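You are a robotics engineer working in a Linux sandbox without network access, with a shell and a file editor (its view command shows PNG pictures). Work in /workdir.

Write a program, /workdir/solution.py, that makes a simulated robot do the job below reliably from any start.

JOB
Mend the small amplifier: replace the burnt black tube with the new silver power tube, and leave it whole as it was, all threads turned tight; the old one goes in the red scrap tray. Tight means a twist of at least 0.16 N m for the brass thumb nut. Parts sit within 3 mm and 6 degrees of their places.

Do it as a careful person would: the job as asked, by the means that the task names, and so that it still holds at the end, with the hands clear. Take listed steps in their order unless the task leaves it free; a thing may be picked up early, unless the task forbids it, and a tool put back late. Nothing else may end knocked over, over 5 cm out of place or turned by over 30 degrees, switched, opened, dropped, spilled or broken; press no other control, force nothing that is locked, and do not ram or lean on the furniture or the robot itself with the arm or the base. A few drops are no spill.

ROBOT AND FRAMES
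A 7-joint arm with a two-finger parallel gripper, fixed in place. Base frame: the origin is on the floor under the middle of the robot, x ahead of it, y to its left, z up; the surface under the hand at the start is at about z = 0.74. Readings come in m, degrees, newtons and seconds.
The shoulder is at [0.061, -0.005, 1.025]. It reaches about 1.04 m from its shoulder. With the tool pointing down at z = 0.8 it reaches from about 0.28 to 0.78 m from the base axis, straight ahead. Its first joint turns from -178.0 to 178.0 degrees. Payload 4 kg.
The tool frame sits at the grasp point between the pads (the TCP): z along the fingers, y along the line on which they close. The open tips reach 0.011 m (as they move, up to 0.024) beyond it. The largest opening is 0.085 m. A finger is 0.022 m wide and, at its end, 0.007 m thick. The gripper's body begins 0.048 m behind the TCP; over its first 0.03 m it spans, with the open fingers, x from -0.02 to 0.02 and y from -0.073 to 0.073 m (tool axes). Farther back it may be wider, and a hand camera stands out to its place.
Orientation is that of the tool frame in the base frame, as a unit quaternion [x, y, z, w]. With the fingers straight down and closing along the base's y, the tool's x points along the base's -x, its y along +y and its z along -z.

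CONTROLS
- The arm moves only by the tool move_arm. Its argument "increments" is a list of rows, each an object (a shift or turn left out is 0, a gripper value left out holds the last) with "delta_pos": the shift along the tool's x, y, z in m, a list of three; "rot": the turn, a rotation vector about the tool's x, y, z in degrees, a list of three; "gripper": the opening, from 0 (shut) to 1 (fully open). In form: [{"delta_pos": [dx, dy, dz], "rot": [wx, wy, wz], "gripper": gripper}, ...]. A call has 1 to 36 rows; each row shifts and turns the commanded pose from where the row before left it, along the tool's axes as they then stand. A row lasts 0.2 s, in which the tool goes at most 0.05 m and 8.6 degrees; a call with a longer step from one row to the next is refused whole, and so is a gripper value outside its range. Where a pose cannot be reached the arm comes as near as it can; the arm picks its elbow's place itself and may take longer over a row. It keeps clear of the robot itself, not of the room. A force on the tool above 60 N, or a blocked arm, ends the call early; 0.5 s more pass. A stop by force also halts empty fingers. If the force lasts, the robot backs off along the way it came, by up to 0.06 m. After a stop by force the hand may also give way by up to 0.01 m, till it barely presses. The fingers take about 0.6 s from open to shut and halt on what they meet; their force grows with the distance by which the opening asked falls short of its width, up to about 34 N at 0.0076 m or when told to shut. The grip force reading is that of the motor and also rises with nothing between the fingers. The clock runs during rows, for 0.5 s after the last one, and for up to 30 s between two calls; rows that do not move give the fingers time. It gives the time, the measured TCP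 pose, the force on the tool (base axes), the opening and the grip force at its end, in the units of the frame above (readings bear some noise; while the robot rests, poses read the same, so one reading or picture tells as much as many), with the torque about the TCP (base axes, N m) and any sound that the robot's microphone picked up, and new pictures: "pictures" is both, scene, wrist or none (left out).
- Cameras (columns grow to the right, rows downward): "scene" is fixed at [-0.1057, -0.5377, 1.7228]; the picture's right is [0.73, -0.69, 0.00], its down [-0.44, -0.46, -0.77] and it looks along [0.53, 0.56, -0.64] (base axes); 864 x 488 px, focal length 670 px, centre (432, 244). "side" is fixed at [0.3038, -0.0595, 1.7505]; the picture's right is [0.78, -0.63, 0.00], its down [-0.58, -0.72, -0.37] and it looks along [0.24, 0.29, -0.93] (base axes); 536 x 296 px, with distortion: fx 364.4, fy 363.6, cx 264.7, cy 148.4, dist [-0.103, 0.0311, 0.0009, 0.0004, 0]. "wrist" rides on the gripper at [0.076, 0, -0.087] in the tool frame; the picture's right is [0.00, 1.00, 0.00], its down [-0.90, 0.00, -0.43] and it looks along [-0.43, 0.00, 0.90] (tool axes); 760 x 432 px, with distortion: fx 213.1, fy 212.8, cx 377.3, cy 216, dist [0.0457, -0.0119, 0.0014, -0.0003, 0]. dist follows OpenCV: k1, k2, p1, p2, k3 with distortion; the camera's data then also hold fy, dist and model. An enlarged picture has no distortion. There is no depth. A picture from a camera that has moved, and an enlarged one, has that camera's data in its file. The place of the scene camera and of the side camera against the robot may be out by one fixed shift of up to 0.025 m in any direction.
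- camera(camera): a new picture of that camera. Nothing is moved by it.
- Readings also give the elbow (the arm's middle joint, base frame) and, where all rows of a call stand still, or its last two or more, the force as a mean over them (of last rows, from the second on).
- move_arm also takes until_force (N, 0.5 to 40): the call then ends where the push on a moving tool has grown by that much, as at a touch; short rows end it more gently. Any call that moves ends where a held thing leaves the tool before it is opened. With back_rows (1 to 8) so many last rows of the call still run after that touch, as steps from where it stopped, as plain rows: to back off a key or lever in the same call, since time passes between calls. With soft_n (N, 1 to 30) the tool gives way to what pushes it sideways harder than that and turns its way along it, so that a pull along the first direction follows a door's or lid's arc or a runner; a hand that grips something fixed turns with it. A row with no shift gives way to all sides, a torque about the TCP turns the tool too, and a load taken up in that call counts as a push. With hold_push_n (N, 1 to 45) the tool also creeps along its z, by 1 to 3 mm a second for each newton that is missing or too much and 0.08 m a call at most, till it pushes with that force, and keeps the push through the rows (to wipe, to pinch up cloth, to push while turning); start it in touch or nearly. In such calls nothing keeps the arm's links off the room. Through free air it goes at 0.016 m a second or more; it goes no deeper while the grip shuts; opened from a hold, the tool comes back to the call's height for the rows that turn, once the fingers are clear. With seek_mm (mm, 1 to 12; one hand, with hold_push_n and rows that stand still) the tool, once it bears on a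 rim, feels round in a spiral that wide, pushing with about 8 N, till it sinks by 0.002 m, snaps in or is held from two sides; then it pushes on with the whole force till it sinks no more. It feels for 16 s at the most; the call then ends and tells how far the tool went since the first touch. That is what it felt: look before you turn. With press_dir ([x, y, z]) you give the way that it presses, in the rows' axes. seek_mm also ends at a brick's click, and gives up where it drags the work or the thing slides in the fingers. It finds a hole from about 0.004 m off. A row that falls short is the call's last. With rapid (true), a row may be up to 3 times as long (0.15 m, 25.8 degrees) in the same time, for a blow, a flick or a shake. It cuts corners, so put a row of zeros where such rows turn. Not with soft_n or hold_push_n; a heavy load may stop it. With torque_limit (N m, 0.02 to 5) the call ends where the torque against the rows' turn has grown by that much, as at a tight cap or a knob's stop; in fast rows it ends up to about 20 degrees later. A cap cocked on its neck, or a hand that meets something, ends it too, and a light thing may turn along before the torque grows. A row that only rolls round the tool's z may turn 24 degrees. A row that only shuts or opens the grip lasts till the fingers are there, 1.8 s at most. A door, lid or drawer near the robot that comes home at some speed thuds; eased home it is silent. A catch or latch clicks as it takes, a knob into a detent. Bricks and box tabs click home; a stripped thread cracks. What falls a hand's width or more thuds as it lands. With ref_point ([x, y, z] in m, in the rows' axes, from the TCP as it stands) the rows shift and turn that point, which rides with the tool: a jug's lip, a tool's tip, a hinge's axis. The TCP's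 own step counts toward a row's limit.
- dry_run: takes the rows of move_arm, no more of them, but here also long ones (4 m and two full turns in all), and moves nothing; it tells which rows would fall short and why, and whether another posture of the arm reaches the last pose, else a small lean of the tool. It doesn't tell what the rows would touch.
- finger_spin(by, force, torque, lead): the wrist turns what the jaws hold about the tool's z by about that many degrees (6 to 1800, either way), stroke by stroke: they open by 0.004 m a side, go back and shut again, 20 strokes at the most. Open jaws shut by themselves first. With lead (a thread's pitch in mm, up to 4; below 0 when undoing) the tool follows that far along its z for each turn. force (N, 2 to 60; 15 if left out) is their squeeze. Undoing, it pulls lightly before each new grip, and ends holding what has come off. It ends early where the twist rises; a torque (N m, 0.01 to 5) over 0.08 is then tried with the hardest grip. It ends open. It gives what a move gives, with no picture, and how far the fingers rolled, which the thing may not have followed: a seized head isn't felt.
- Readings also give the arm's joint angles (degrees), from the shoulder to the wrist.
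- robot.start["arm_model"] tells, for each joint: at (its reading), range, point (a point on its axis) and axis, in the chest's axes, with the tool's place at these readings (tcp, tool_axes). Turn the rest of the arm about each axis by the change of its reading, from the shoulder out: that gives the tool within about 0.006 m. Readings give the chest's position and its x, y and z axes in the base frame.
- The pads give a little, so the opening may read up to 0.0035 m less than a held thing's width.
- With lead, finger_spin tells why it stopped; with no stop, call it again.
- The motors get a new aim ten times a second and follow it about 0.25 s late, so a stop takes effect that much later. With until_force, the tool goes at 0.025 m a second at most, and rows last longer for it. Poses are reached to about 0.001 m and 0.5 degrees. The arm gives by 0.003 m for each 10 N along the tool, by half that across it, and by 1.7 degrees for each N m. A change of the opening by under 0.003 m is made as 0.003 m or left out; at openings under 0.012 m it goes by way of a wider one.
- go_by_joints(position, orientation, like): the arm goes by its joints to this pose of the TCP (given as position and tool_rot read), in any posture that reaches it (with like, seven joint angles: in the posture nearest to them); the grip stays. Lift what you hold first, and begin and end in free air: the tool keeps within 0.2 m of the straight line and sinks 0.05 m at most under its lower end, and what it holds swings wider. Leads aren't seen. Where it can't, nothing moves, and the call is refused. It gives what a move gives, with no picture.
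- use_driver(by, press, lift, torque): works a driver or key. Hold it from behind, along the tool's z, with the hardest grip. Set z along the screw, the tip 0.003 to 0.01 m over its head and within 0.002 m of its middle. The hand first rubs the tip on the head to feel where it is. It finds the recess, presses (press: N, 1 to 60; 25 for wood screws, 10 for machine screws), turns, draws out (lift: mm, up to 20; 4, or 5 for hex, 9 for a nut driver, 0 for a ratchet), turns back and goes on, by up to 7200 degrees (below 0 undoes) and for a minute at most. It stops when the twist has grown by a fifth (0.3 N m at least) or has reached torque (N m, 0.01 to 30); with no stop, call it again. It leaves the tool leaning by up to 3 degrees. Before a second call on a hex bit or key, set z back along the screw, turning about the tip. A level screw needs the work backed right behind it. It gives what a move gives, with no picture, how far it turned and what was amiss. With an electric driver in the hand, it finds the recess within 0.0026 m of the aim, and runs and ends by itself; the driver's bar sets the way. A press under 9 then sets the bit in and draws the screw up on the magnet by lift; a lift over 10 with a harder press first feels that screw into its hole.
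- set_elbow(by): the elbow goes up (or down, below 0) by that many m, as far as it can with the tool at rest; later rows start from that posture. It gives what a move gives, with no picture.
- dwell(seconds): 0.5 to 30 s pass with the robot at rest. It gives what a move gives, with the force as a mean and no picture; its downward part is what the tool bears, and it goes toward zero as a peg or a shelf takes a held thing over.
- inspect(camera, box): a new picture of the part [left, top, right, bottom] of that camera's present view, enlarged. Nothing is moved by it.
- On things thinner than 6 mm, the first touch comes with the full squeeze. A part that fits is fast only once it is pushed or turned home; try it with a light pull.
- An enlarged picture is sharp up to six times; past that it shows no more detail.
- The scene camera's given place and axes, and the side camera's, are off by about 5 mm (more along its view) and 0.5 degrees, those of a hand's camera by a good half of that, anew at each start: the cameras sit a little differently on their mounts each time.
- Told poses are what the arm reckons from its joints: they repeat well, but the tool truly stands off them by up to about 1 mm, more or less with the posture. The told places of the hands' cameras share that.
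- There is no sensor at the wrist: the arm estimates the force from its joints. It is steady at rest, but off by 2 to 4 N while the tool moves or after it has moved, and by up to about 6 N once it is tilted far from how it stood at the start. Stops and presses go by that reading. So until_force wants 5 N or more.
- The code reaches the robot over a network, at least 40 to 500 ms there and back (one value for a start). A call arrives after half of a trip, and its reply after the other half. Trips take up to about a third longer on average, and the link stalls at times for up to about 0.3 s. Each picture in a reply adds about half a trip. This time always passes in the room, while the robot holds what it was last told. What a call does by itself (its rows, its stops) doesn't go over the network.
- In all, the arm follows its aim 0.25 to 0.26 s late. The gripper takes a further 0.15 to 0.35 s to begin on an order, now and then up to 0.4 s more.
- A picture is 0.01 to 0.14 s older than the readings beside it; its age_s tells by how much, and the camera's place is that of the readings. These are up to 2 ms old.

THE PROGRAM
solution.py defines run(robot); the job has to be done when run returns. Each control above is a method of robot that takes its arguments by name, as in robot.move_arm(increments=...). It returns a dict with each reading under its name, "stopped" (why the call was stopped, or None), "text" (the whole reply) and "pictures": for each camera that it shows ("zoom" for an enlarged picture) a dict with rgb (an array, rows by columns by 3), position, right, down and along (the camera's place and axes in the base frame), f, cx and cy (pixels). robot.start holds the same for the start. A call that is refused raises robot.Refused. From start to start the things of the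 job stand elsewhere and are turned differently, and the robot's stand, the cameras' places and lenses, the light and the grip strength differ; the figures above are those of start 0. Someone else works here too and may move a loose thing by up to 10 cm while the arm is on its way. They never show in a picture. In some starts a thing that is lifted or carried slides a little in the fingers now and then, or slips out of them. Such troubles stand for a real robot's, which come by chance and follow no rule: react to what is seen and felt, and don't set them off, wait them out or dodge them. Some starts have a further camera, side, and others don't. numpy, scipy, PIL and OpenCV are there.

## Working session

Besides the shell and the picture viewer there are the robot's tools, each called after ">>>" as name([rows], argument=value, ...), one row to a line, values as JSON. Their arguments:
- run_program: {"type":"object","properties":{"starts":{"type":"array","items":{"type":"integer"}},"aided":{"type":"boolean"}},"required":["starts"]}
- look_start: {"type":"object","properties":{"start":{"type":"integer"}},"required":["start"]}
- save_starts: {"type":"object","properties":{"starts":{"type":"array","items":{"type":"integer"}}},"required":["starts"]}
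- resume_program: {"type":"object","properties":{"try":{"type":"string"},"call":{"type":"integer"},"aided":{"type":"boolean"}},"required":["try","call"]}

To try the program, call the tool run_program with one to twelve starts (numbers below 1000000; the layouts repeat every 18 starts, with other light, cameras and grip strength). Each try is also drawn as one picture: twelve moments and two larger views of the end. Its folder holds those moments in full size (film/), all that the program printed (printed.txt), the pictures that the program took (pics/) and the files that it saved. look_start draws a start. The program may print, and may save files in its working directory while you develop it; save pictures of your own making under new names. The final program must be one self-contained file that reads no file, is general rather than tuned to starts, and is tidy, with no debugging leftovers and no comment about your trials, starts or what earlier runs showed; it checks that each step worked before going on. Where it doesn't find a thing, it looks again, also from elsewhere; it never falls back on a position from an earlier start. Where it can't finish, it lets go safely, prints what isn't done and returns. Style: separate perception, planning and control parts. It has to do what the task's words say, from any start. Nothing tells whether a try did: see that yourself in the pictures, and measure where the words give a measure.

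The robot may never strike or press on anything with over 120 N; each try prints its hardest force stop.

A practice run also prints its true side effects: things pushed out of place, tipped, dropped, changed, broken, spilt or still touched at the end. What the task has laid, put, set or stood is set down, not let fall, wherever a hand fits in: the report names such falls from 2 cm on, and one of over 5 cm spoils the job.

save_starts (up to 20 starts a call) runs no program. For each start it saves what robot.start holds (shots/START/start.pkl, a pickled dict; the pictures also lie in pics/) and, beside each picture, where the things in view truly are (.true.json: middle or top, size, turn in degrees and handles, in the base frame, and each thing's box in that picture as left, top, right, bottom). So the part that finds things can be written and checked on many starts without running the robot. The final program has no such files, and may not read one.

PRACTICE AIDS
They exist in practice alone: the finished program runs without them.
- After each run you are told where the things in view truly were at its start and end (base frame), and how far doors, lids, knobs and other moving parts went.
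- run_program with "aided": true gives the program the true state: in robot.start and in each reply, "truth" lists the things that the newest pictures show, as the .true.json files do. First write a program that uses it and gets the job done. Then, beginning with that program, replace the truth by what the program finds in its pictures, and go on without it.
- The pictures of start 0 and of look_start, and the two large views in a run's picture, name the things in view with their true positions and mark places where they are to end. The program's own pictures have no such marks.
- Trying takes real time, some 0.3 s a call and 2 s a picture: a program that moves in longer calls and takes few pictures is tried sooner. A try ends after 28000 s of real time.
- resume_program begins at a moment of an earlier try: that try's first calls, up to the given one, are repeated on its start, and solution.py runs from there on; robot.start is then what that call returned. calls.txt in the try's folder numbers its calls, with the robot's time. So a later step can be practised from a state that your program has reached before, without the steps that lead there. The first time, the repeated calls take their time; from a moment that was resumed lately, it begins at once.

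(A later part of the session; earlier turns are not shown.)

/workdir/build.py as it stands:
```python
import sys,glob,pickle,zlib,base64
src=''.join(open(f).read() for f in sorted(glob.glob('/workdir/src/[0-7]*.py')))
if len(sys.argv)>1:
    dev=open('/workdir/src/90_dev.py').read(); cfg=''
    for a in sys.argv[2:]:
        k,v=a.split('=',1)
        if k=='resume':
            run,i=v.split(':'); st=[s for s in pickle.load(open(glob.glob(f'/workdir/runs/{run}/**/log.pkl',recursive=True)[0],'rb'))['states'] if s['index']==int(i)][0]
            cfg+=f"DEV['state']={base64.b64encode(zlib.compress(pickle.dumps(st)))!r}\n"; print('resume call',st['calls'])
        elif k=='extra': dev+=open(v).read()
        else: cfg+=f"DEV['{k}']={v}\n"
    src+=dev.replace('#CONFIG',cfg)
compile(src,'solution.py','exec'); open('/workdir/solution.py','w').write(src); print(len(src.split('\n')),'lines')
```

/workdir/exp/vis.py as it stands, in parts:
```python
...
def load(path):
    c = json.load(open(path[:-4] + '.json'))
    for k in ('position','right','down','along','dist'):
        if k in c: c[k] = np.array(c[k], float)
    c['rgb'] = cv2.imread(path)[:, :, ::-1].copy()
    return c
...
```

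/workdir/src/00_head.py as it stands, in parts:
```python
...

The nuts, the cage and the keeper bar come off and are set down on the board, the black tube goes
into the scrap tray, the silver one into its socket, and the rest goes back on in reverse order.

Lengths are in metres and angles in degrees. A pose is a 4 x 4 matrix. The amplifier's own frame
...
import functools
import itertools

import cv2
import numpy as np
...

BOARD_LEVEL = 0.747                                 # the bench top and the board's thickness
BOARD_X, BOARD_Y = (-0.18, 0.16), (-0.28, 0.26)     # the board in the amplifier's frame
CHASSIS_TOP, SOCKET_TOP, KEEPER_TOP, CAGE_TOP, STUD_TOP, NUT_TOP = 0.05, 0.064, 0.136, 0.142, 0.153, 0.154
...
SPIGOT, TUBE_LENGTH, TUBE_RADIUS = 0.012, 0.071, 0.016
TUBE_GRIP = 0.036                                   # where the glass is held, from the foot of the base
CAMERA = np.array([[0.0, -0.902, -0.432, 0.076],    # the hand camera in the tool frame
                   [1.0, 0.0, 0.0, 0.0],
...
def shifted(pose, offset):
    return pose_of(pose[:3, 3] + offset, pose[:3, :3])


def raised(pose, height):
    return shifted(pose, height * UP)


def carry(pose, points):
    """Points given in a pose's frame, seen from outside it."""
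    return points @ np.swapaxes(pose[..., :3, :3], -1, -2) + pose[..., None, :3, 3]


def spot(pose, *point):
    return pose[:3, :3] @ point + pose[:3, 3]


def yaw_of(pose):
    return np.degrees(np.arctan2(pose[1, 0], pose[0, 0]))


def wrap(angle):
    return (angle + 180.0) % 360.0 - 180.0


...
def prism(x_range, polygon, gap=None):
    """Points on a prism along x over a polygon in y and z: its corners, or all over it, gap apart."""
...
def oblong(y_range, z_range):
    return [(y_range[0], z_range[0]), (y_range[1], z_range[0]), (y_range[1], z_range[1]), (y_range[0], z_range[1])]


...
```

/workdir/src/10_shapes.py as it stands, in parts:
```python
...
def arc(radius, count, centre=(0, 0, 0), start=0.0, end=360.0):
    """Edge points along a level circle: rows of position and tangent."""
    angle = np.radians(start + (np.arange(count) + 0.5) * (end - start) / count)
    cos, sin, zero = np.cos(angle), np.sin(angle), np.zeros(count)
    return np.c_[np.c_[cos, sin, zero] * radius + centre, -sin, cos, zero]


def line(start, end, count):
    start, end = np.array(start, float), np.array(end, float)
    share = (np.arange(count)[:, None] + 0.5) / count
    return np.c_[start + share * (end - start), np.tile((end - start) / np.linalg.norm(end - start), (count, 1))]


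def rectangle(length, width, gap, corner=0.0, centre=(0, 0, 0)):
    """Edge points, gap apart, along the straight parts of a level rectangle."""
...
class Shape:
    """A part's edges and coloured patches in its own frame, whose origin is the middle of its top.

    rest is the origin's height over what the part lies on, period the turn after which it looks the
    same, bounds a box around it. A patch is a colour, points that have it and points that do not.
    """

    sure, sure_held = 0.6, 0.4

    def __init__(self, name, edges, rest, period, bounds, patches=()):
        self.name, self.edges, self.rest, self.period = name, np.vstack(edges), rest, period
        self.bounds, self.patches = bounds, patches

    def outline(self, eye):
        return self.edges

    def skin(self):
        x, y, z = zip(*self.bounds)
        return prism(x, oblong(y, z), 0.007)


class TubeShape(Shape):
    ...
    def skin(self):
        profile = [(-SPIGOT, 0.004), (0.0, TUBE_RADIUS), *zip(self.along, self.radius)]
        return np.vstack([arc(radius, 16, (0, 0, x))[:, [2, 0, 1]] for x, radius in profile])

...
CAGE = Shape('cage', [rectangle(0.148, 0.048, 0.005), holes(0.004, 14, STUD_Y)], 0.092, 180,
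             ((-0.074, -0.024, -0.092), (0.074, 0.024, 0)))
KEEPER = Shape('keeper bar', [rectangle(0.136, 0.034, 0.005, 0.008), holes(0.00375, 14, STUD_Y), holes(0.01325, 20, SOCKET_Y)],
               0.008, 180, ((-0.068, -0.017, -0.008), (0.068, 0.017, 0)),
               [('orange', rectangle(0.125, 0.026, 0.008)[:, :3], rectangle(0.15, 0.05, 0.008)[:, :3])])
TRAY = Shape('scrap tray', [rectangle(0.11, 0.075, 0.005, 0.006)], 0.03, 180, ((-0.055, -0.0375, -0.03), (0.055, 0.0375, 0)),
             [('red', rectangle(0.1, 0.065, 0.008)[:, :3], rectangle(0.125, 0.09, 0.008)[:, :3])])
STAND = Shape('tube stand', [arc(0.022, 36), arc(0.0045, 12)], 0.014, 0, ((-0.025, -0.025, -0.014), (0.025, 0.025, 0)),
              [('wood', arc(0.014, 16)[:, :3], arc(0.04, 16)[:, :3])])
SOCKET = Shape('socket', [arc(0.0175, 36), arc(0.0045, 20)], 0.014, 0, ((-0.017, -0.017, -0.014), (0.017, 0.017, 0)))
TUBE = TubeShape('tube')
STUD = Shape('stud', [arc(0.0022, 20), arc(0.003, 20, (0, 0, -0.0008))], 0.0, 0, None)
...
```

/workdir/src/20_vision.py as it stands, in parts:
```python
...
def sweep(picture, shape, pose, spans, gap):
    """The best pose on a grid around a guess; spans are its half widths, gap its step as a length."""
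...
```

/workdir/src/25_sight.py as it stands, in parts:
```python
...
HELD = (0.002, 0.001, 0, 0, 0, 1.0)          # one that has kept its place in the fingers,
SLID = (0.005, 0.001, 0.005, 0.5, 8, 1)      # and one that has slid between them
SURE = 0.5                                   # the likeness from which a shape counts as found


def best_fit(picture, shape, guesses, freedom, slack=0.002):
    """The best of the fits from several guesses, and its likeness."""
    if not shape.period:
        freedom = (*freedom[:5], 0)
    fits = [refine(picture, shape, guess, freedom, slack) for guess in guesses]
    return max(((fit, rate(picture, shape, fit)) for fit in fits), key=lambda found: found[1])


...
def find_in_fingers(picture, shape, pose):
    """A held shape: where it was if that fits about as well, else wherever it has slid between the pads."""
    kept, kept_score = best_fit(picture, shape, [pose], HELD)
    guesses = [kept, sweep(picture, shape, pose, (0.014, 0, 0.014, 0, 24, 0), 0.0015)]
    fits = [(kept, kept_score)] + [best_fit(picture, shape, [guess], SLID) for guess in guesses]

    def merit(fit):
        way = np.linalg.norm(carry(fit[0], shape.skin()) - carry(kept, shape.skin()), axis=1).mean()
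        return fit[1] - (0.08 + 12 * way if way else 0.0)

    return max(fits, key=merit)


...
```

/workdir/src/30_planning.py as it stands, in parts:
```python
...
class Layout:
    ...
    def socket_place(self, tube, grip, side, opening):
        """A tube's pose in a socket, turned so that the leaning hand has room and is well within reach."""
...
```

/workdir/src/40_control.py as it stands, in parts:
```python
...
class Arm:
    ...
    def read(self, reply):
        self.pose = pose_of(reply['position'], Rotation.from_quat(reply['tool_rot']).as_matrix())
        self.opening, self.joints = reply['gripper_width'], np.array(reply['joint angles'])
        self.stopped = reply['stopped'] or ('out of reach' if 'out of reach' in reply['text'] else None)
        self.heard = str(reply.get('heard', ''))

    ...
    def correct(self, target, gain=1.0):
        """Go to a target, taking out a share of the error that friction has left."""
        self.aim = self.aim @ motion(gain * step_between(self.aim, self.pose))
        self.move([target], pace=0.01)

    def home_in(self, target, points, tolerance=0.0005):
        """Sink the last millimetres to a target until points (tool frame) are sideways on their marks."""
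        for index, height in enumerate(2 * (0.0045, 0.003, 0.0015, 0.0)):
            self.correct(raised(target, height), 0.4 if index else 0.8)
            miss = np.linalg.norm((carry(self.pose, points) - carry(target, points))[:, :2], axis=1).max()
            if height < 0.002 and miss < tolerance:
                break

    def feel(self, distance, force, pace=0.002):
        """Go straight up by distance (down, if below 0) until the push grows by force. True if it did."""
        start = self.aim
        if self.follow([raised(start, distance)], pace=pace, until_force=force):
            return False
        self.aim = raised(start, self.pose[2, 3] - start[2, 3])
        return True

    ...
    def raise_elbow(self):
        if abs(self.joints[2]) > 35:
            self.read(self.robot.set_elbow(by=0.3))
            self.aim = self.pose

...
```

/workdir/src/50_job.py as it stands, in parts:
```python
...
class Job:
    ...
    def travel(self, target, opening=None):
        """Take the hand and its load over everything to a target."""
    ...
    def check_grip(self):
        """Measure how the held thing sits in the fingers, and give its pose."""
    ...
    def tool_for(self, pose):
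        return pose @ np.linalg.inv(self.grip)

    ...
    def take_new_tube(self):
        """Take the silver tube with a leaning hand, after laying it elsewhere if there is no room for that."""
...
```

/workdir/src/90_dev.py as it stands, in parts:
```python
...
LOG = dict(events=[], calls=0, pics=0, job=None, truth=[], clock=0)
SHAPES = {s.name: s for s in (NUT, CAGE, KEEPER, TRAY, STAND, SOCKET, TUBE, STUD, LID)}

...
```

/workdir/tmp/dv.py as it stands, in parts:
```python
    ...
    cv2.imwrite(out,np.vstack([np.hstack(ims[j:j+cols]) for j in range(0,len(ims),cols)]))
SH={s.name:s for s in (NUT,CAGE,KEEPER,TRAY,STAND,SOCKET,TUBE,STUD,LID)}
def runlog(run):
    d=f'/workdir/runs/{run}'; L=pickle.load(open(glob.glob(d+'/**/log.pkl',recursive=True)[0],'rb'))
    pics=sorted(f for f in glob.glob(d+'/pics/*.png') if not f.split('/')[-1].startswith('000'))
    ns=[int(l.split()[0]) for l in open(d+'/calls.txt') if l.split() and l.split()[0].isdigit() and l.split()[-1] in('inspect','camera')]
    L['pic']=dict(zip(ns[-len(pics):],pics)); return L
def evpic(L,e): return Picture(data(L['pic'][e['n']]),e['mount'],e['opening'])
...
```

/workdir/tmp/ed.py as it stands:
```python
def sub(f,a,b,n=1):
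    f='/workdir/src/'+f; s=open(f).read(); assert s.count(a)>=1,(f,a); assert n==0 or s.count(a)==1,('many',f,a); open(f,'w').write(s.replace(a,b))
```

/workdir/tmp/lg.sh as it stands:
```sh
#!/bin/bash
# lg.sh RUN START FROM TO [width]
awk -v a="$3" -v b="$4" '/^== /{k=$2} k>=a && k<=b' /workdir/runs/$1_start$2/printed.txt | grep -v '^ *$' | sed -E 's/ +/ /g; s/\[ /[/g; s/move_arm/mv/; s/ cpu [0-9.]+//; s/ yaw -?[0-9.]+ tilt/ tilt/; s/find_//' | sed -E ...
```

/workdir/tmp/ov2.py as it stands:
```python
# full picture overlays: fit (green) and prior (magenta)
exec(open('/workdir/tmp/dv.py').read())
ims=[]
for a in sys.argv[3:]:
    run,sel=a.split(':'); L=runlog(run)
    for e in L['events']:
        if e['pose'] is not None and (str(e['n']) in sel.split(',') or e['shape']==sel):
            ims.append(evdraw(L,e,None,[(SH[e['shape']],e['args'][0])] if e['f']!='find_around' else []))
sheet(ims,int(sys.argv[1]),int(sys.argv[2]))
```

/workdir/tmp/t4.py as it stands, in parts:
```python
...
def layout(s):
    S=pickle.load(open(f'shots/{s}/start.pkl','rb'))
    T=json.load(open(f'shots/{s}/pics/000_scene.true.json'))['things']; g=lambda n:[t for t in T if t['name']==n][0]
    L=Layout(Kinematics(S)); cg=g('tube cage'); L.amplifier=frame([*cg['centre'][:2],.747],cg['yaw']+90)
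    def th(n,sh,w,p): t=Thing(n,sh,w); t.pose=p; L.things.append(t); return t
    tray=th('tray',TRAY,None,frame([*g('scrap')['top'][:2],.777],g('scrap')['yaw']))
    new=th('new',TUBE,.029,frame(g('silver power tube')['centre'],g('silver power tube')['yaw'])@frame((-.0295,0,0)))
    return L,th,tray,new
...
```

View /workdir/tmp/a.png

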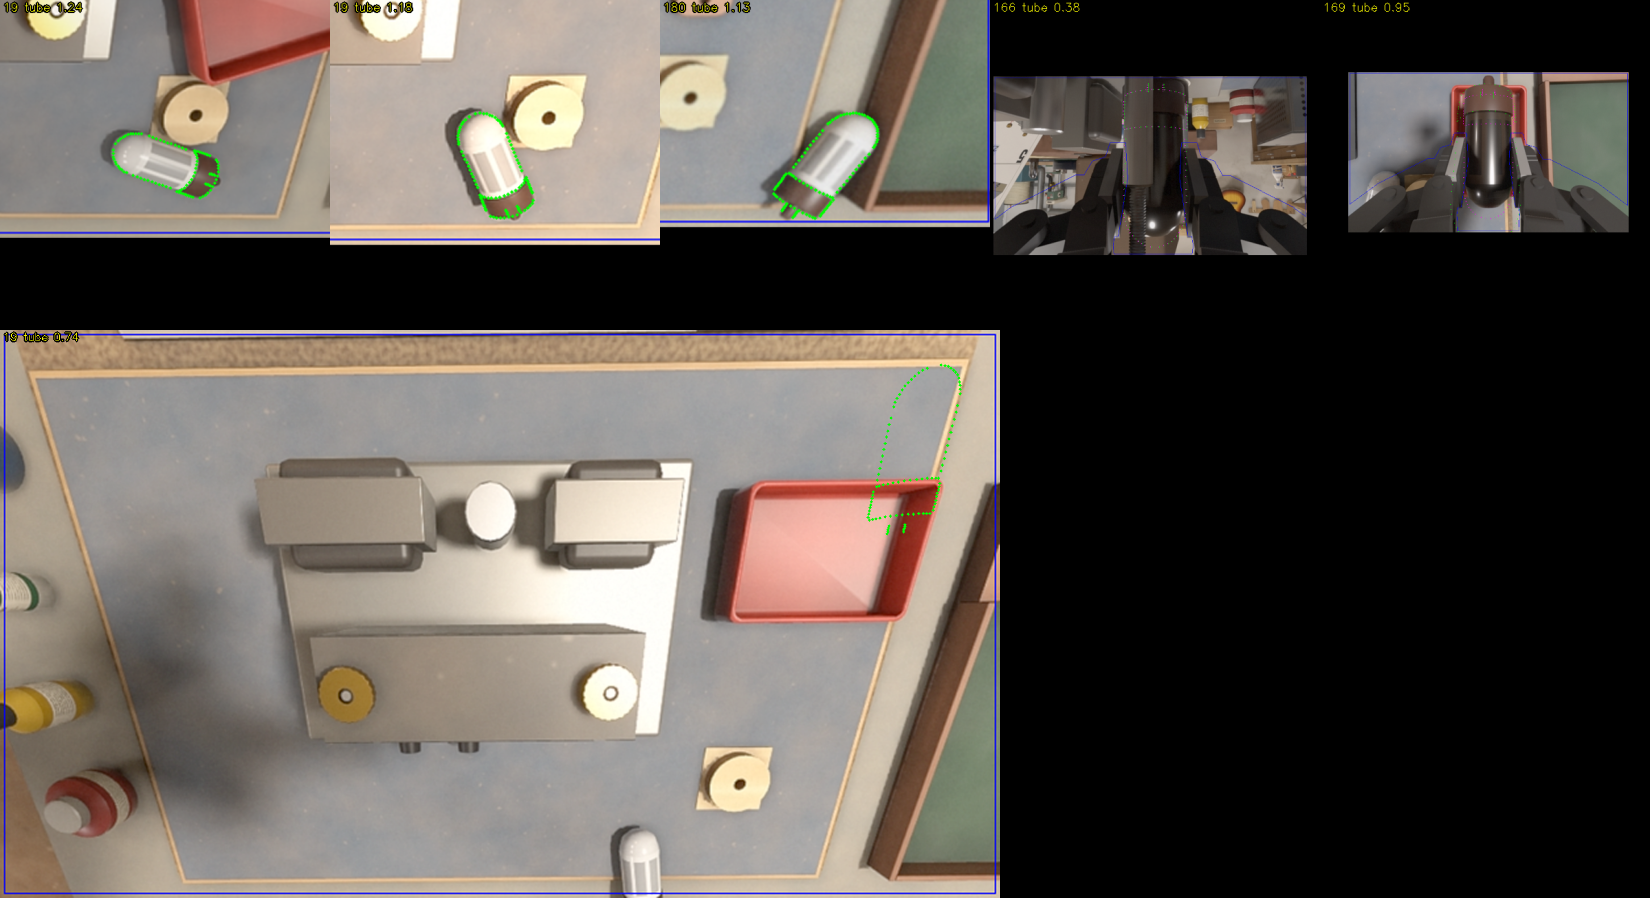

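```bash
cd /workdir && cat > tmp/x3.py <<'EOF'

def _fit(self):
    tube, side = self.new_tube, self.burnt_side
    self.take_new_tube()
    pose = self.layout.socket_place(tube, self.grip, side, round(tube.width + 0.008, 3))
    self.travel(raised(self.tool_for(pose), 0.11))
    self.arm.raise_elbow()
    self.arm.correct(raised(self.tool_for(pose), 0.11))
    self.arm.feel(-0.09, 8, 0.005)
    for off in ((0, 0.0, 0), (0.002, 0.002, 0), (0, -0.003, 0)):
        self.arm.home_in(shifted(raised(self.tool_for(pose), SPIGOT + 0.002), self.layout.amplifier[:3, :3] @ off), carry(self.grip, np.array([(-SPIGOT, 0, 0)])))
        g = self.grip; self.check_grip(); self.grip = g
        r = self.robot.move_arm(increments=[{}] * 3, hold_push_n=26, seek_mm=5, press_dir=(-self.arm.pose[2, :3]).tolist())
        print(r['text'][:500].split('position')[0]); self.arm.read(r); self.arm.aim = self.arm.pose
        self.check_grip(); self.grip = g
        self.arm.feel(0.02, 35, 0.002)
        self.check_grip(); self.grip = g
Job.fit_tube = _fit
EOF
python3 build.py dev stop_after=9 resume=011_start5:9 extra=tmp/x3.py
```

```text
resume call 174
1574 lines
```

>>> resume_program(try="011_start5", call=174, aided=true)

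```text
start 5: the program ran to its end; ended at 557 s after 56 calls; force stops 0; side effects: am tube1 is still touched; picture: runs/014_start5/film.png
truly, at the start (base frame, m): tube cage middle [0.43, 0.324, 0.843], turned -45.0 degrees; silver power tube middle [0.393, 0.205, 0.763], turned 48.0 degrees; brass thumb nut middle [0.389, 0.365, 0.895], turned -45.0 degrees; brass thumb nut middle [0.471, 0.283, 0.895], turned -45.0 degrees; scrap top [0.588, 0.189, 0.751], turned -169.0 degrees; fret wax bottle middle [0.147, 0.465, 0.766], turned -45.0 degrees; fretboard oil bottle middle [0.2, 0.518, 0.78], turned -45.0 degrees; string cleaner bottle middle [0.249, 0.568, 0.782], turned -45.0 degrees
truly, at the end (base frame, m): tube cage middle [0.217, 0.354, 0.793], turned -45.0 degrees; silver power tube middle [0.411, 0.343, 0.84], turned -46.0 degrees; silver power tube middle [0.447, 0.307, 0.86], turned -67.0 degrees; brass thumb nut middle [0.331, 0.438, 0.753], turned -30.0 degrees; brass thumb nut middle [0.288, 0.396, 0.753], turned -18.0 degrees; burnt black tube middle [0.587, 0.187, 0.766], turned -93.0 degrees; scrap top [0.588, 0.191, 0.751], turned -169.0 degrees; amplifier chassis middle [0.445, 0.34, 0.823], turned -46.0 degrees; blue job board middle [0.43, 0.31, 0.75], turned -45.0 degrees; red scrap tray middle [0.588, 0.191, 0.762], turned -169.0 degrees; amplifier leaflet middle [0.627, 0.508, 0.873], turned -45.0 degrees; fretboard oil bottle middle [0.2, 0.518, 0.78], turned -45.0 degrees; string cleaner bottle middle [0.249, 0.568, 0.782], turned -45.0 degrees; guitar polish bottle middle [0.302, 0.621, 0.79], turned -45.0 degrees; fret wax bottle middle [0.147, 0.465, 0.766], turned -45.0 degrees; wooden care kit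 middle [0.706, -0.001, 0.755], turned -45.0 degrees
                                                                                                                                                                                                                                                                                                                                                                                                                                                                                                                                                                                                                                                                                                                                                                                                                                                                                                                                                                                                                                                                                                                                                                                                                                                                                                                                                                                                                                                                                                                                                                                                                                                                                                                                                                                                                                                                                                                                                                                                                                                                                                                                                                                                                                                                                                                                                                                                                                           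                                                                                                                 
SUMMARY []  t 556.2 calls 230 burnt -1
```

```bash
cd /workdir && bash tmp/lg.sh 014 5 9 9 400 | sed -E 's/ Tz=[-0-9.]+ j=\[[^]]*\]//' | tail -n +26 | grep -v ' mv 1 t'
```

```text
 <201> in_fingers tube s=1.10 [-125. -87.3 25.4] yaw -90.3 el -0.0 moved [0. 1.3 0. -0. -0. 0. ] TRUE d=[1.1 1.5 -1.3] tilt 92
 [202] mv 19 t=484 p=[-60.5 -85.6 143.3] h=166.8 l=-0.1 w=29.3 F=[1.4 -1.8 0.9] 
 [203] mv 18 t=488 p=[1.9 -41.1 219.1] h=89.9 l=-55.1 w=29.3 F=[2.2 -0.3 -2.3] 
 [205] mv 18 {8} t=494 p=[1. -38.9 129.4] h=90.0 l=-55.2 w=28.8 F=[1.6 -0.7 -1. ] 
 <210> in_fingers tube s=0.83 [1.7 -24.5 78.8] yaw -91.4 el 85.1 moved [1.4 -2. -1.7 -0. -4.9 0.1] TRUE d=[1. 0.3 -0.5] tilt 2
 [211] mv 3 t=504 p=[-0.2 -39.3 108.4] h=90.5 l=-56.6 w=29.3 F=[-0.5 -2.2 0.2] STOP3
clock: 504.4
 <212> in_fingers tube s=1.03 [0.3 -22.8 64.7] yaw -91.0 el 83.6 moved [1.1 -2.2 -1.5 -0. -4.8 0.5] TRUE d=[0.2 0.6 -0.7] tilt 0
 [213] mv 10 {35} t=509 p=[0.1 -39.5 128.5] h=90.5 l=-56.6 w=29.3 F=[-0.5 -0.4 -1. ] HEARD pop
 <214> in_fingers tube s=0.88 [0.4 -23. 84.7] yaw -91.0 el 83.7 moved [1. -2. -1.5 0.1 -4.9 0.4] TRUE d=[0.4 0.4 -1.7] tilt 0
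 <218> in_fingers tube s=0.54 [1.5 -24.1 79.2] yaw -41.3 el 89.8 moved [-0.6 0.5 -0. -0. 0. -0.2] TRUE d=[-2.7 1.1 -3. ] tilt 2
 [219] mv 3 t=522 p=[-0.8 -39.1 108.5] h=90.5 l=-56.1 w=29.3 F=[0.3 -0.3 0.7] STOP3
clock: 522.3
 <220> in_fingers tube s=0.70 [-3. -22.8 63.5] yaw -73.4 el 88.3 moved [-0.1 0.6 -1.7 0. -0.6 -0.4] TRUE d=[-2. 2.3 -1.8] tilt 0
 [221] mv 10 {35} t=527 p=[-0. -38.5 128.4] h=90.5 l=-56.2 w=29.3 F=[1.1 0.1 -0.7] HEARD pop
 <222> in_fingers tube s=0.68 [0.5 -23.3 84.2] yaw -89.9 el 86.5 moved [0.8 -2.1 -0.5 -0. -2.4 0.1] TRUE d=[0.5 0.2 -1.1] tilt 0
 <226> in_fingers tube s=0.95 [2. -27.2 80.8] yaw -92.5 el 84.5 moved [1.2 -2. -1.7 0.1 -5.5 0.5] TRUE d=[-0.3 0.2 -1.5] tilt 1
 [227] mv 3 t=551 p=[-0.7 -38.6 108.3] h=93.3 l=-56.5 w=28.8 F=[2.1 1.3 2. ] STOP3
clock: 551.4
 <228> in_fingers tube s=0.63 [-3. -23.7 63.8] yaw -107.9 el 88.5 moved [0.4 0.1 0. 0. 0. 0.5] TRUE d=[-1.8 0.8 -1.5] tilt 0
 [229] mv 10 {35} t=556 p=[0.1 -38.2 127.7] h=93.4 l=-56.5 w=29.3 F=[0.6 2.1 -2.4] HEARD pop
 <230> in_fingers tube s=0.62 [-1.9 -23.4 83.2] yaw -113.1 el 88.4 moved [0.4 -0.1 0. -0. -0. 0.7] TRUE d=[-2.3 1.2 -2.1] tilt 0
SUMMARY [] t 556.2 calls 230 burnt -1
```

```bash
cd /workdir && grep -A1 -E "^  \[(211|219|227)\]" runs/014_start5/printed.txt | cut -c1-700; python3 tmp/ov2.py 2 760 014_start5:201,212,214,220
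```

```text
  [211] move_arm 3  t=504 p=[ -0.2 -39.3 108.4] h=90.5 l=-56.6 w=29.3 F=[-0.5 -2.2  0.2] Tz=-0.15 j=[ 21  60  20  73 -56  97 -29] STOP stopped in row 3: it sank and bears again, or is held from two sides; the commanded pose is now the measured o HEARD snap
clock: 504.4
--
  [219] move_arm 3  t=522 p=[ -0.8 -39.1 108.5] h=90.5 l=-56.1 w=29.3 F=[ 0.3 -0.3  0.7] Tz=0.04 j=[ 21  60  19  74 -55  96 -30] STOP stopped in row 3: it sank and bears again, or is held from two sides; the commanded pose is now the measured o HEARD snap
clock: 522.3
--
  [227] move_arm 3  t=551 p=[ -0.7 -38.6 108.3] h=93.3 l=-56.5 w=28.8 F=[2.1 1.3 2. ] Tz=0.14 j=[ 20  61  16  71 -52  97 -30] STOP stopped in row 3: it sank and bears again, or is held from two sides; the commanded pose is now the measured o HEARD snap
clock: 551.4
```

View /workdir/tmp/a.png

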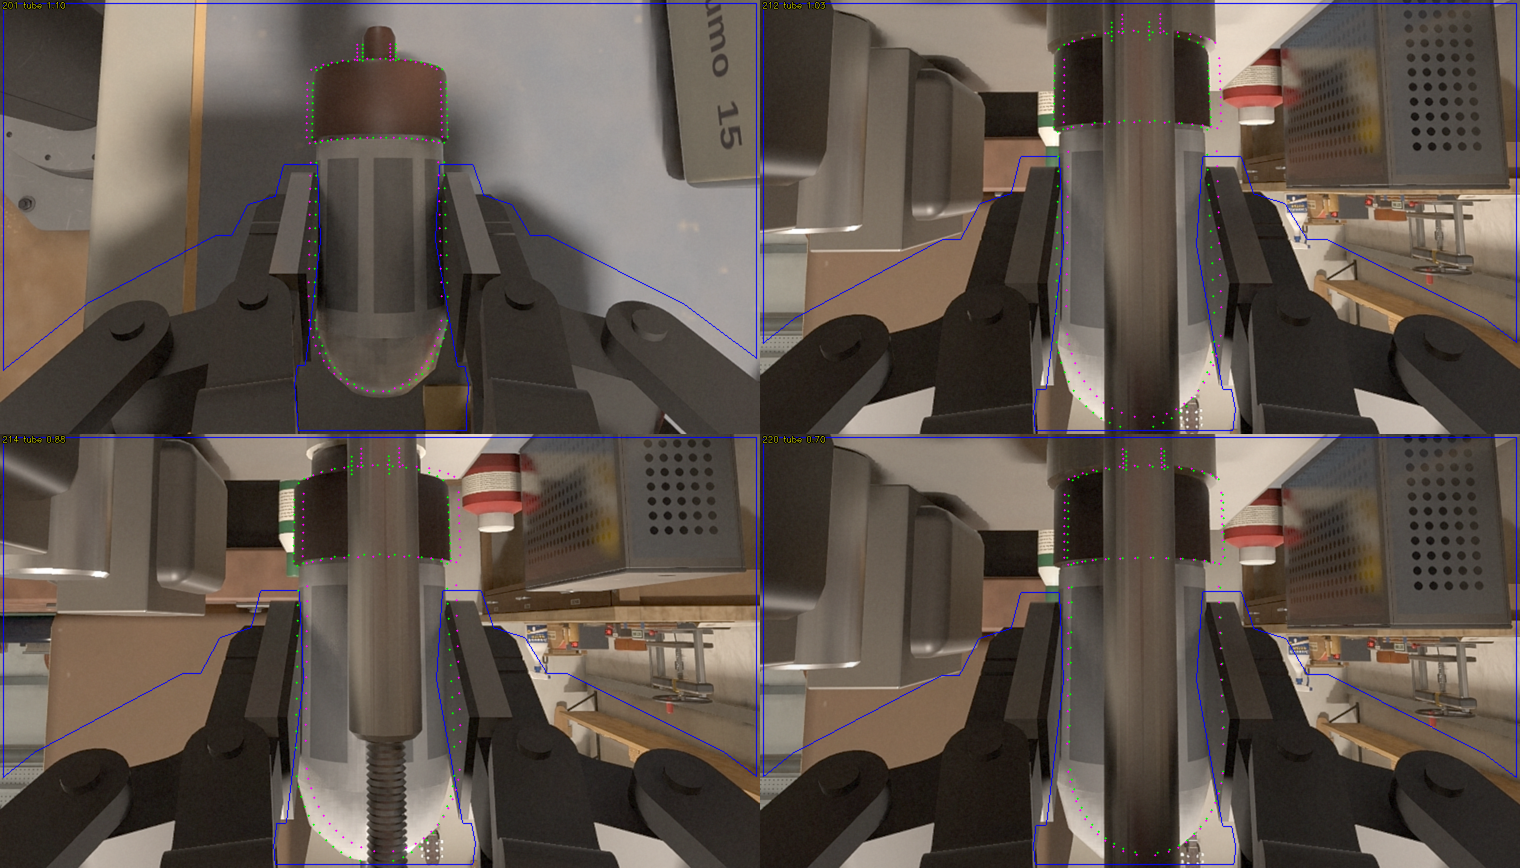

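```bash
cd /workdir && cat > tmp/t11.py <<'EOF'
exec(open('/workdir/tmp/dv.py').read())
import collections
rel=collections.defaultdict(list); sc=collections.defaultdict(list)
for d in sorted(glob.glob('/workdir/runs/01[13]_start*')):
    L=runlog(d.split('/')[-1]); seen=set()
    for e in L['events']:
        if e['step']<2: continue
        for t in e['truth']:
            if 'centre' in t and t['name'] not in seen and any(k in t['name'] for k in ('kit','bottle','leaflet','cloth','board','chassis')):
                seen.add(t['name']); rel[t['name']].append(np.r_[spot(np.linalg.inv(e['amp']),*t['centre']),t['size'],wrap(t['yaw']-yaw_of(e['amp']))/1000]*1000)
        if e['pose'] is not None: sc[e['f'],e['shape']].append(e['score'])
for k,v in rel.items(): print(k,len(v),np.rint(np.min(v,0)),np.rint(np.max(v,0)))
for k,v in sorted(sc.items()): print(k,len(v),np.round(np.sort(v)[:7],2),np.round(np.percentile(v,[25,50,100]),2))
EOF
python3 tmp/t11.py; python3 -c "
import pickle;s=pickle.load(open('/workdir/shots/0/start.pkl','rb'));print(s['arm_model']['range'])"
```

```text
[[-175.0, 175.0], [-126.0, 126.0], [-175.0, 175.0], [2.0, 145.0], [-175.0, 175.0], [-117.0, 117.0], [-175.0, 175.0]]Traceback (most recent call last):
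  File "/workdir/tmp/t11.py", line 10, in <module>
    seen.add(t['name']); rel[t['name']].append(np.r_[spot(np.linalg.inv(e['amp']),*t['centre']),t['size'],wrap(t['yaw']-yaw_of(e['amp']))/1000]*1000)
                                                                                                ~^^^^^^^^
KeyError: 'size'
```

```bash
cd /workdir && sed -i "s/if 'centre' in t and t\['name'\] not in seen/if 'size' in t and 'centre' in t and t['name'] not in seen/" tmp/t11.py && python3 tmp/t11.py; python3 - <<'EOF'
import json,glob,numpy as np,collections
rel=collections.defaultdict(list)
for s in range(18):
    T={}
    for f in glob.glob(f'/workdir/shots/{s}/pics/*.true.json'):
        for t in json.load(open(f))['things']: T[t['name']]=t
    c=T['tube cage']; a=np.radians(c['yaw']+90); R=np.array([[np.cos(a),np.sin(a),0],[-np.sin(a),np.cos(a),0],[0,0,1]])
    for k,t in T.items():
        if 'centre' in t and 'size' in t and 'nut' not in k: rel[k].append(np.r_[R@(np.array(t['centre'])-[*c['centre'][:2],0.747])*1000,np.array(t['size'])*1000,(t['yaw']-c['yaw']-90+180)%360-180])
for k,v in rel.items(): print(k,len(v),np.rint(np.min(v,0)),np.rint(np.max(v,0)))
print(np.rint(rel['silver power tube'])[:,[0,1,2,6]].tolist())
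EOF
```

```text
amplifier chassis 17 [ 20.  -1.  76. 230. 165. 153. -90.] [ 23.   1.  79. 230. 165. 153. -90.]
blue job board 17 [-12. -11.   3. 540. 340.  21. -90.] [ -9.  -9.   6. 540. 340.  21. -90.]
amplifier leaflet 17 [268. -32. 126. 420. 193. 265. -90.] [271.  -9. 129. 420. 193. 265. -90.]
fretboard oil bottle 17 [-30. 299.  33.  28.  28.  80. -90.] [-25. 301.  36.  28.  28.  80. -90.]
string cleaner bottle 17 [ 40. 299.  35.  22.  22.  85. -90.] [ 46. 301.  38.  22.  22.  85. -90.]
fret wax bottle 17 [-105.  298.   19.   46.   46.   52.  -90.] [-100.  300.   22.   46.   46.   52.  -90.]
guitar polish bottle 17 [115. 299.  43.  38.  38. 100. -90.] [121. 301.  46.  38.  38. 100. -90.]
wooden care kit 17 [ -36. -427.    8.  210.  270.   30.  -90.] [ -32. -424.   11.  210.  270.   30.  -90.]
('find_around', 'keeper bar') 12 [0.69 0.74 0.76 0.76 0.81 0.82 0.84] [0.76 0.83 1.45]
('find_around', 'nut') 4 [0.56 0.84 1.44 1.47] [0.77 1.14 1.47]
('find_around', 'scrap tray') 17 [1.31 1.33 1.35 1.35 1.37 1.41 1.43] [1.37 1.44 1.46]
('find_around', 'tube') 19 [0.62 0.74 1.08 1.13 1.13 1.13 1.14] [1.13 1.16 1.29]
('find_around', 'tube stand') 17 [1.07 1.07 1.24 1.25 1.26 1.27 1.36] [1.26 1.38 1.45]
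('find_in_fingers', 'cage') 46 [0.74 0.74 0.75 0.76 0.77 0.77 0.77] [0.79 0.83 0.94]
('find_in_fingers', 'keeper bar') 185 [1.12 1.12 1.12 1.14 1.15 1.17 1.2 ] [1.26 1.33 1.45]
('find_in_fingers', 'nut') 103 [1.01 1.02 1.04 1.07 1.09 1.09 1.11] [1.2  1.27 1.42]
('find_in_fingers', 'tube') 146 [0.38 0.59 0.64 0.68 0.69 0.69 0.69] [0.84 0.91 1.29]
('find_near', 'cage') 19 [0.7  0.73 0.73 0.74 0.75 0.78 0.8 ] [0.77 0.81 0.93]
('find_near', 'keeper bar') 51 [0.28 0.28 0.29 0.29 0.29 0.3  0.3 ] [1.16 1.21 1.47]
('find_near', 'nut') 6 [0.83 0.84 0.84 0.85 1.38 1.39] [0.84 0.85 1.39]
('find_near', 'scrap tray') 11 [0.88 0.94 0.95 0.96 0.99 1.02 1.04] [0.96 1.02 1.13]
('find_near', 'stud') 61 [0.38 0.4  0.41 0.42 0.43 0.43 0.43] [0.46 0.54 0.76]
('find_near', 'tube') 12 [0.08 0.52 1.05 1.1  1.11 1.16 1.19] [1.09 1.17 1.24]
tube cage 18 [  0.   0.  96. 148.  48.  92. -90.] [  0.   0.  96. 148.  48.  92. -90.]
silver power tube 18 [-168. -255.   14.   32.   32.   83.  -81.] [-22. -12.  16.  32.  32.  83. 174.]
red scrap tray 1 [-140.  -65.   15.  110.   75.   30.  135.] [-140.  -65.   15.  110.   75.   30.  135.]
amplifier chassis 6 [ 22.   0.  76. 230. 165. 153. -90.] [ 23.   0.  76. 230. 165. 153. -90.]
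blue job board 4 [-10. -10.   3. 540. 340.  21. -90.] [-10. -10.   3. 540. 340.  21. -90.]
fret wax bottle 8 [-100.  300.   19.   46.   46.   52.  -90.] [-100.  301.   19.   46.   46.   52.  -90.]
fretboard oil bottle 7 [-25. 300.  33.  28.  28.  80. -90.] [-25. 301.  33.  28.  28.  80. -90.]
string cleaner bottle 3 [ 45. 300.  35.  22.  22.  85. -90.] [ 45. 301.  35.  22.  22.  85. -90.]
wooden care kit 1 [ -35. -425.    8.  210.  270.   30.  -90.] [ -35. -425.    8.  210.  270.   30.  -90.]
[[-128.0, -248.0, 16.0, 160.0], [-64.0, -235.0, 16.0, 174.0], [-127.0, -176.0, 15.0, 155.0], [-168.0, -125.0, 14.0, -81.0], [-122.0, -12.0, 16.0, -78.0], [-110.0, -58.0, 16.0, 3.0], [-168.0, -199.0, 16.0, 78.0], [-115.0, -49.0, 16.0, 153.0], [-125.0, -160.0, 16.0, 28.0], [-137.0, -20.0, 16.0, -10.0], [-108.0, -255.0, 16.0, -49.0], [-110.0, -245.0, 16.0, -54.0], [-145.0, -188.0, 15.0, 124.0], [-97.0, -136.0, 16.0, -15.0], [-158.0, -175.0, 15.0, 41.0], [-22.0, -215.0, 16.0, -49.0], [-161.0, -199.0, 16.0, 117.0], [-101.0, -16.0, 16.0, -46.0]]
```

```bash
cd /workdir && cp -r src src_v1 && cat > tmp/e1.py <<'EOF'
exec(open('/workdir/tmp/ed.py').read())
sub('00_head.py','''The nuts, the cage and the keeper bar come off and are set down on the board, the black tube goes
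into the scrap tray, the silver one into its socket, and the rest goes back on in reverse order.
''','''The nuts come off and are laid on the cage, the cage goes onto the board and the keeper bar onto the
edge of the chassis. The black tube goes into the scrap tray, the silver one into its socket, and the
rest goes back on in reverse order.
''')
sub('00_head.py','import itertools\n','import itertools\nfrom typing import NamedTuple\n')
sub('00_head.py','''BOARD_LEVEL = 0.747                                 # the bench top and the board's thickness
''','''BENCH_LEVEL, BOARD_THICKNESS = 0.74, 0.007
BOARD_LEVEL = BENCH_LEVEL + BOARD_THICKNESS
''')
sub('00_head.py','''TUBE_GRIP = 0.036                                   # where the glass is held, from the foot of the base
''','''TUBE_MIDDLE, TUBE_GRIP = 0.03, 0.036                # where it balances and where it is held, from the foot of its base
TRAY_FLOOR = 0.004
''')
sub('10_shapes.py','''    same, bounds a box around it. A patch is a colour, points that have it and points that do not.
    """

    sure, sure_held = 0.6, 0.4

    def __init__(self, name, edges, rest, period, bounds, patches=()):
        self.name, self.edges, self.rest, self.period = name, np.vstack(edges), rest, period
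        self.bounds, self.patches = bounds, patches
''','''    same, bounds a box around it. A patch is a colour, points that have it and points that do not.
    swivel is how far a fit may turn it between the pads.
    """

    def __init__(self, name, edges, rest, period, bounds, patches=(), swivel=0.0):
        self.name, self.edges, self.rest, self.period = name, np.vstack(edges), rest, period
        self.bounds, self.patches, self.swivel = bounds, patches, swivel
''')
sub('10_shapes.py','''    def skin(self):
        x, y, z = zip(*self.bounds)
        return prism(x, oblong(y, z), 0.007)
''','''    def skin(self):
        x, y, z = zip(*self.bounds)
        return prism(x, oblong(y, z), 0.007) if self.period else cylinder(x[1], z)
''')
sub('10_shapes.py','''def line(start, end, count):''','''def cylinder(radius, heights):
    return np.vstack([arc(radius, 16, (0, 0, z))[:, :3] for z in heights])


def line(start, end, count):''')
sub('10_shapes.py',"((-0.074, -0.024, -0.092), (0.074, 0.024, 0)))","((-0.074, -0.024, -0.092), (0.074, 0.024, 0)), swivel=15)")
sub('10_shapes.py',"rectangle(0.15, 0.05, 0.008)[:, :3])])","rectangle(0.15, 0.05, 0.008)[:, :3])], swivel=24)")
sub('10_shapes.py',"((-0.025, -0.025, -0.014), (0.025, 0.025, 0))","((-0.0225, -0.0225, -0.014), (0.0225, 0.0225, 0))")
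sub('10_shapes.py',"SOCKET = Shape('socket', [arc(0.0175, 36), arc(0.0045, 20)], 0.014, 0, ((-0.017, -0.017, -0.014), (0.017, 0.017, 0)))\n","")
sub('90_dev.py',"STAND, SOCKET, TUBE","STAND, TUBE")
s=open('/workdir/tmp/dv.py').read().replace('STAND,SOCKET,TUBE','STAND,TUBE'); open('/workdir/tmp/dv.py','w').write(s)
sub('25_sight.py','''SLID = (0.005, 0.001, 0.005, 0.5, 8, 1)      # and one that has slid between them
SURE = 0.5                                   # the likeness from which a shape counts as found
''','''SLID = (0.005, 0.001, 0.005, 0, 0, 1.0)      # and one that has slid between them
FAINT, LIKELY, SURE = 0.35, 0.55, 0.95       # levels of likeness
''')
sub('25_sight.py','''    guesses = [kept, sweep(picture, shape, pose, (0.014, 0, 0.014, 0, 24, 0), 0.0015)]
    fits = [(kept, kept_score)] + [best_fit(picture, shape, [guess], SLID) for guess in guesses]
''','''    guesses = [kept, sweep(picture, shape, pose, (0.014, 0, 0.014, 0, shape.swivel, 0), 0.0015)]
    freedom = np.add(SLID, (0, 0, 0, 0, shape.swivel / 3, 0))
    fits = [(kept, kept_score)] + [best_fit(picture, shape, [guess], freedom) for guess in guesses]
''')
EOF
python3 tmp/e1.py && cat > tmp/t12.py <<'EOF'
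exec(open('/workdir/tmp/dv.py').read())
# stud scatter vs score; in-hand refits
S=[]
for d in sorted(glob.glob('/workdir/runs/013_start*')):
    L=runlog(d.split('/')[-1]); v=np.array([np.r_[e['score'],e['pose'][:2,3]*1000] for e in L['events'] if e['shape']=='stud'])
    for k in (0,1):
        w=v[k::2]; print(d[-7:],k,np.round(w[:,0],2),np.round(np.linalg.norm(w[:,1:]-np.median(w[:,1:],0),axis=1),2))
for run in ('011_start31','011_start5','011_start32','011_start30','011_start7','011_start26','011_start2'):
    L=runlog(run); out=[]
    for e in [e for e in L['events'] if e['f']=='find_in_fingers' and e['shape']=='tube'][:9]:
        p,s=find_in_fingers(evpic(L,e),TUBE,e['args'][0]); c=spot(p,0.0295,0,0)
        t=min((t for t in e['truth'] if 'tube' in t['name'] and 'cage' not in t['name'] and 'keeper' not in t['name']),key=lambda t:np.linalg.norm(t['centre']-c))
        out.append(f"{e['n']}:{s:.2f}{np.rint((c-t['centre'])@p[:3,:3]*1000).astype(int)}")
    print(run,' '.join(out))
EOF
python3 tmp/t12.py
```

```text
_start1 0 [0.46 0.43 0.46 0.43 0.43] [0.15 0.14 0.17 0.1  0.1 ]
_start1 1 [0.57 0.57 0.52 0.58 0.51] [0.15 0.07 0.07 0.17 0.28]
start26 0 [0.53 0.42 0.52 0.46 0.46] [0.06 0.05 0.21 0.15 0.13]
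start26 1 [0.67 0.7  0.71 0.7  0.7 ] [0.1  0.11 0.24 0.14 0.2 ]
start29 0 [0.45 0.41 0.4  0.44 0.38] [0.05 0.07 0.06 0.09 0.33]
start29 1 [0.53 0.55 0.59 0.54 0.53] [0.   0.11 0.06 0.2  0.37]
start30 0 [0.48 0.44 0.44 0.49 0.46] [0.25 0.24 0.14 0.16 0.16]
start30 1 [0.64 0.59 0.63 0.6  0.61] [0.24 0.21 0.18 0.26 0.1 ]
_start4 0 [0.48 0.5  0.53 0.48 0.54] [0.14 0.16 0.09 0.11 0.19]
_start4 1 [0.61 0.63 0.61 0.67 0.63] [0.11 0.18 0.12 0.12 0.12]
011_start31 166:0.36[6 0 0] 169:0.73[-1  1  4] 171:0.86[16 -1 21] 173:0.86[16  0 21] 175:0.86[16 -1 21]
011_start5 165:0.37[-1 -1  1] 168:0.91[-2 -1 -1] 170:0.85[-2 -1 -1] 183:0.88[ 1  0 -1] 185:0.81[ 1  0 -1] 199:1.10[-2  1 -1] 202:1.01[-1  0  0] 205:0.59[-1  0  0] 208:0.64[-1 -1  0]
011_start32 166:0.53[-2  1 -1] 169:0.86[-1 -1 -1] 173:0.87[-1 -1 -1] 175:0.84[-1 -1 -2] 189:1.29[ 0 -1 -2] 192:0.82[-3  0 -2] 195:0.47[-2 -1 -2] 198:0.63[-2  0  0] 203:0.67[-2  0  0]
011_start30 184:0.49[ 0 -2  0] 187:0.95[ 1 -1 -2] 190:0.77[2 0 0] 203:1.08[ 1 -1  0] 205:1.11[ 0  2 -3] 219:1.13[0 2 1] 222:0.76[-1 -1  3] 225:0.52[-1 -2  5] 228:0.52[ 0 -2  0]
011_start7 166:0.45[0 1 0] 169:1.03[-1  0  1] 171:0.84[-1  1  1] 186:1.04[-2  0  0] 188:0.99[-1  1  0] 202:1.17[-1  1  0] 204:0.82[-1  0  0] 207:0.63[-1  0 -1] 210:0.66[0 0 0]
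011_start26 166:0.56[-2  0  0] 169:0.73[-2 -1  1] 171:0.76[-2 -1  0]
011_start2 165:0.47[-1  0 -1] 168:0.80[-1  0  0] 171:0.75[0 1 0]
```

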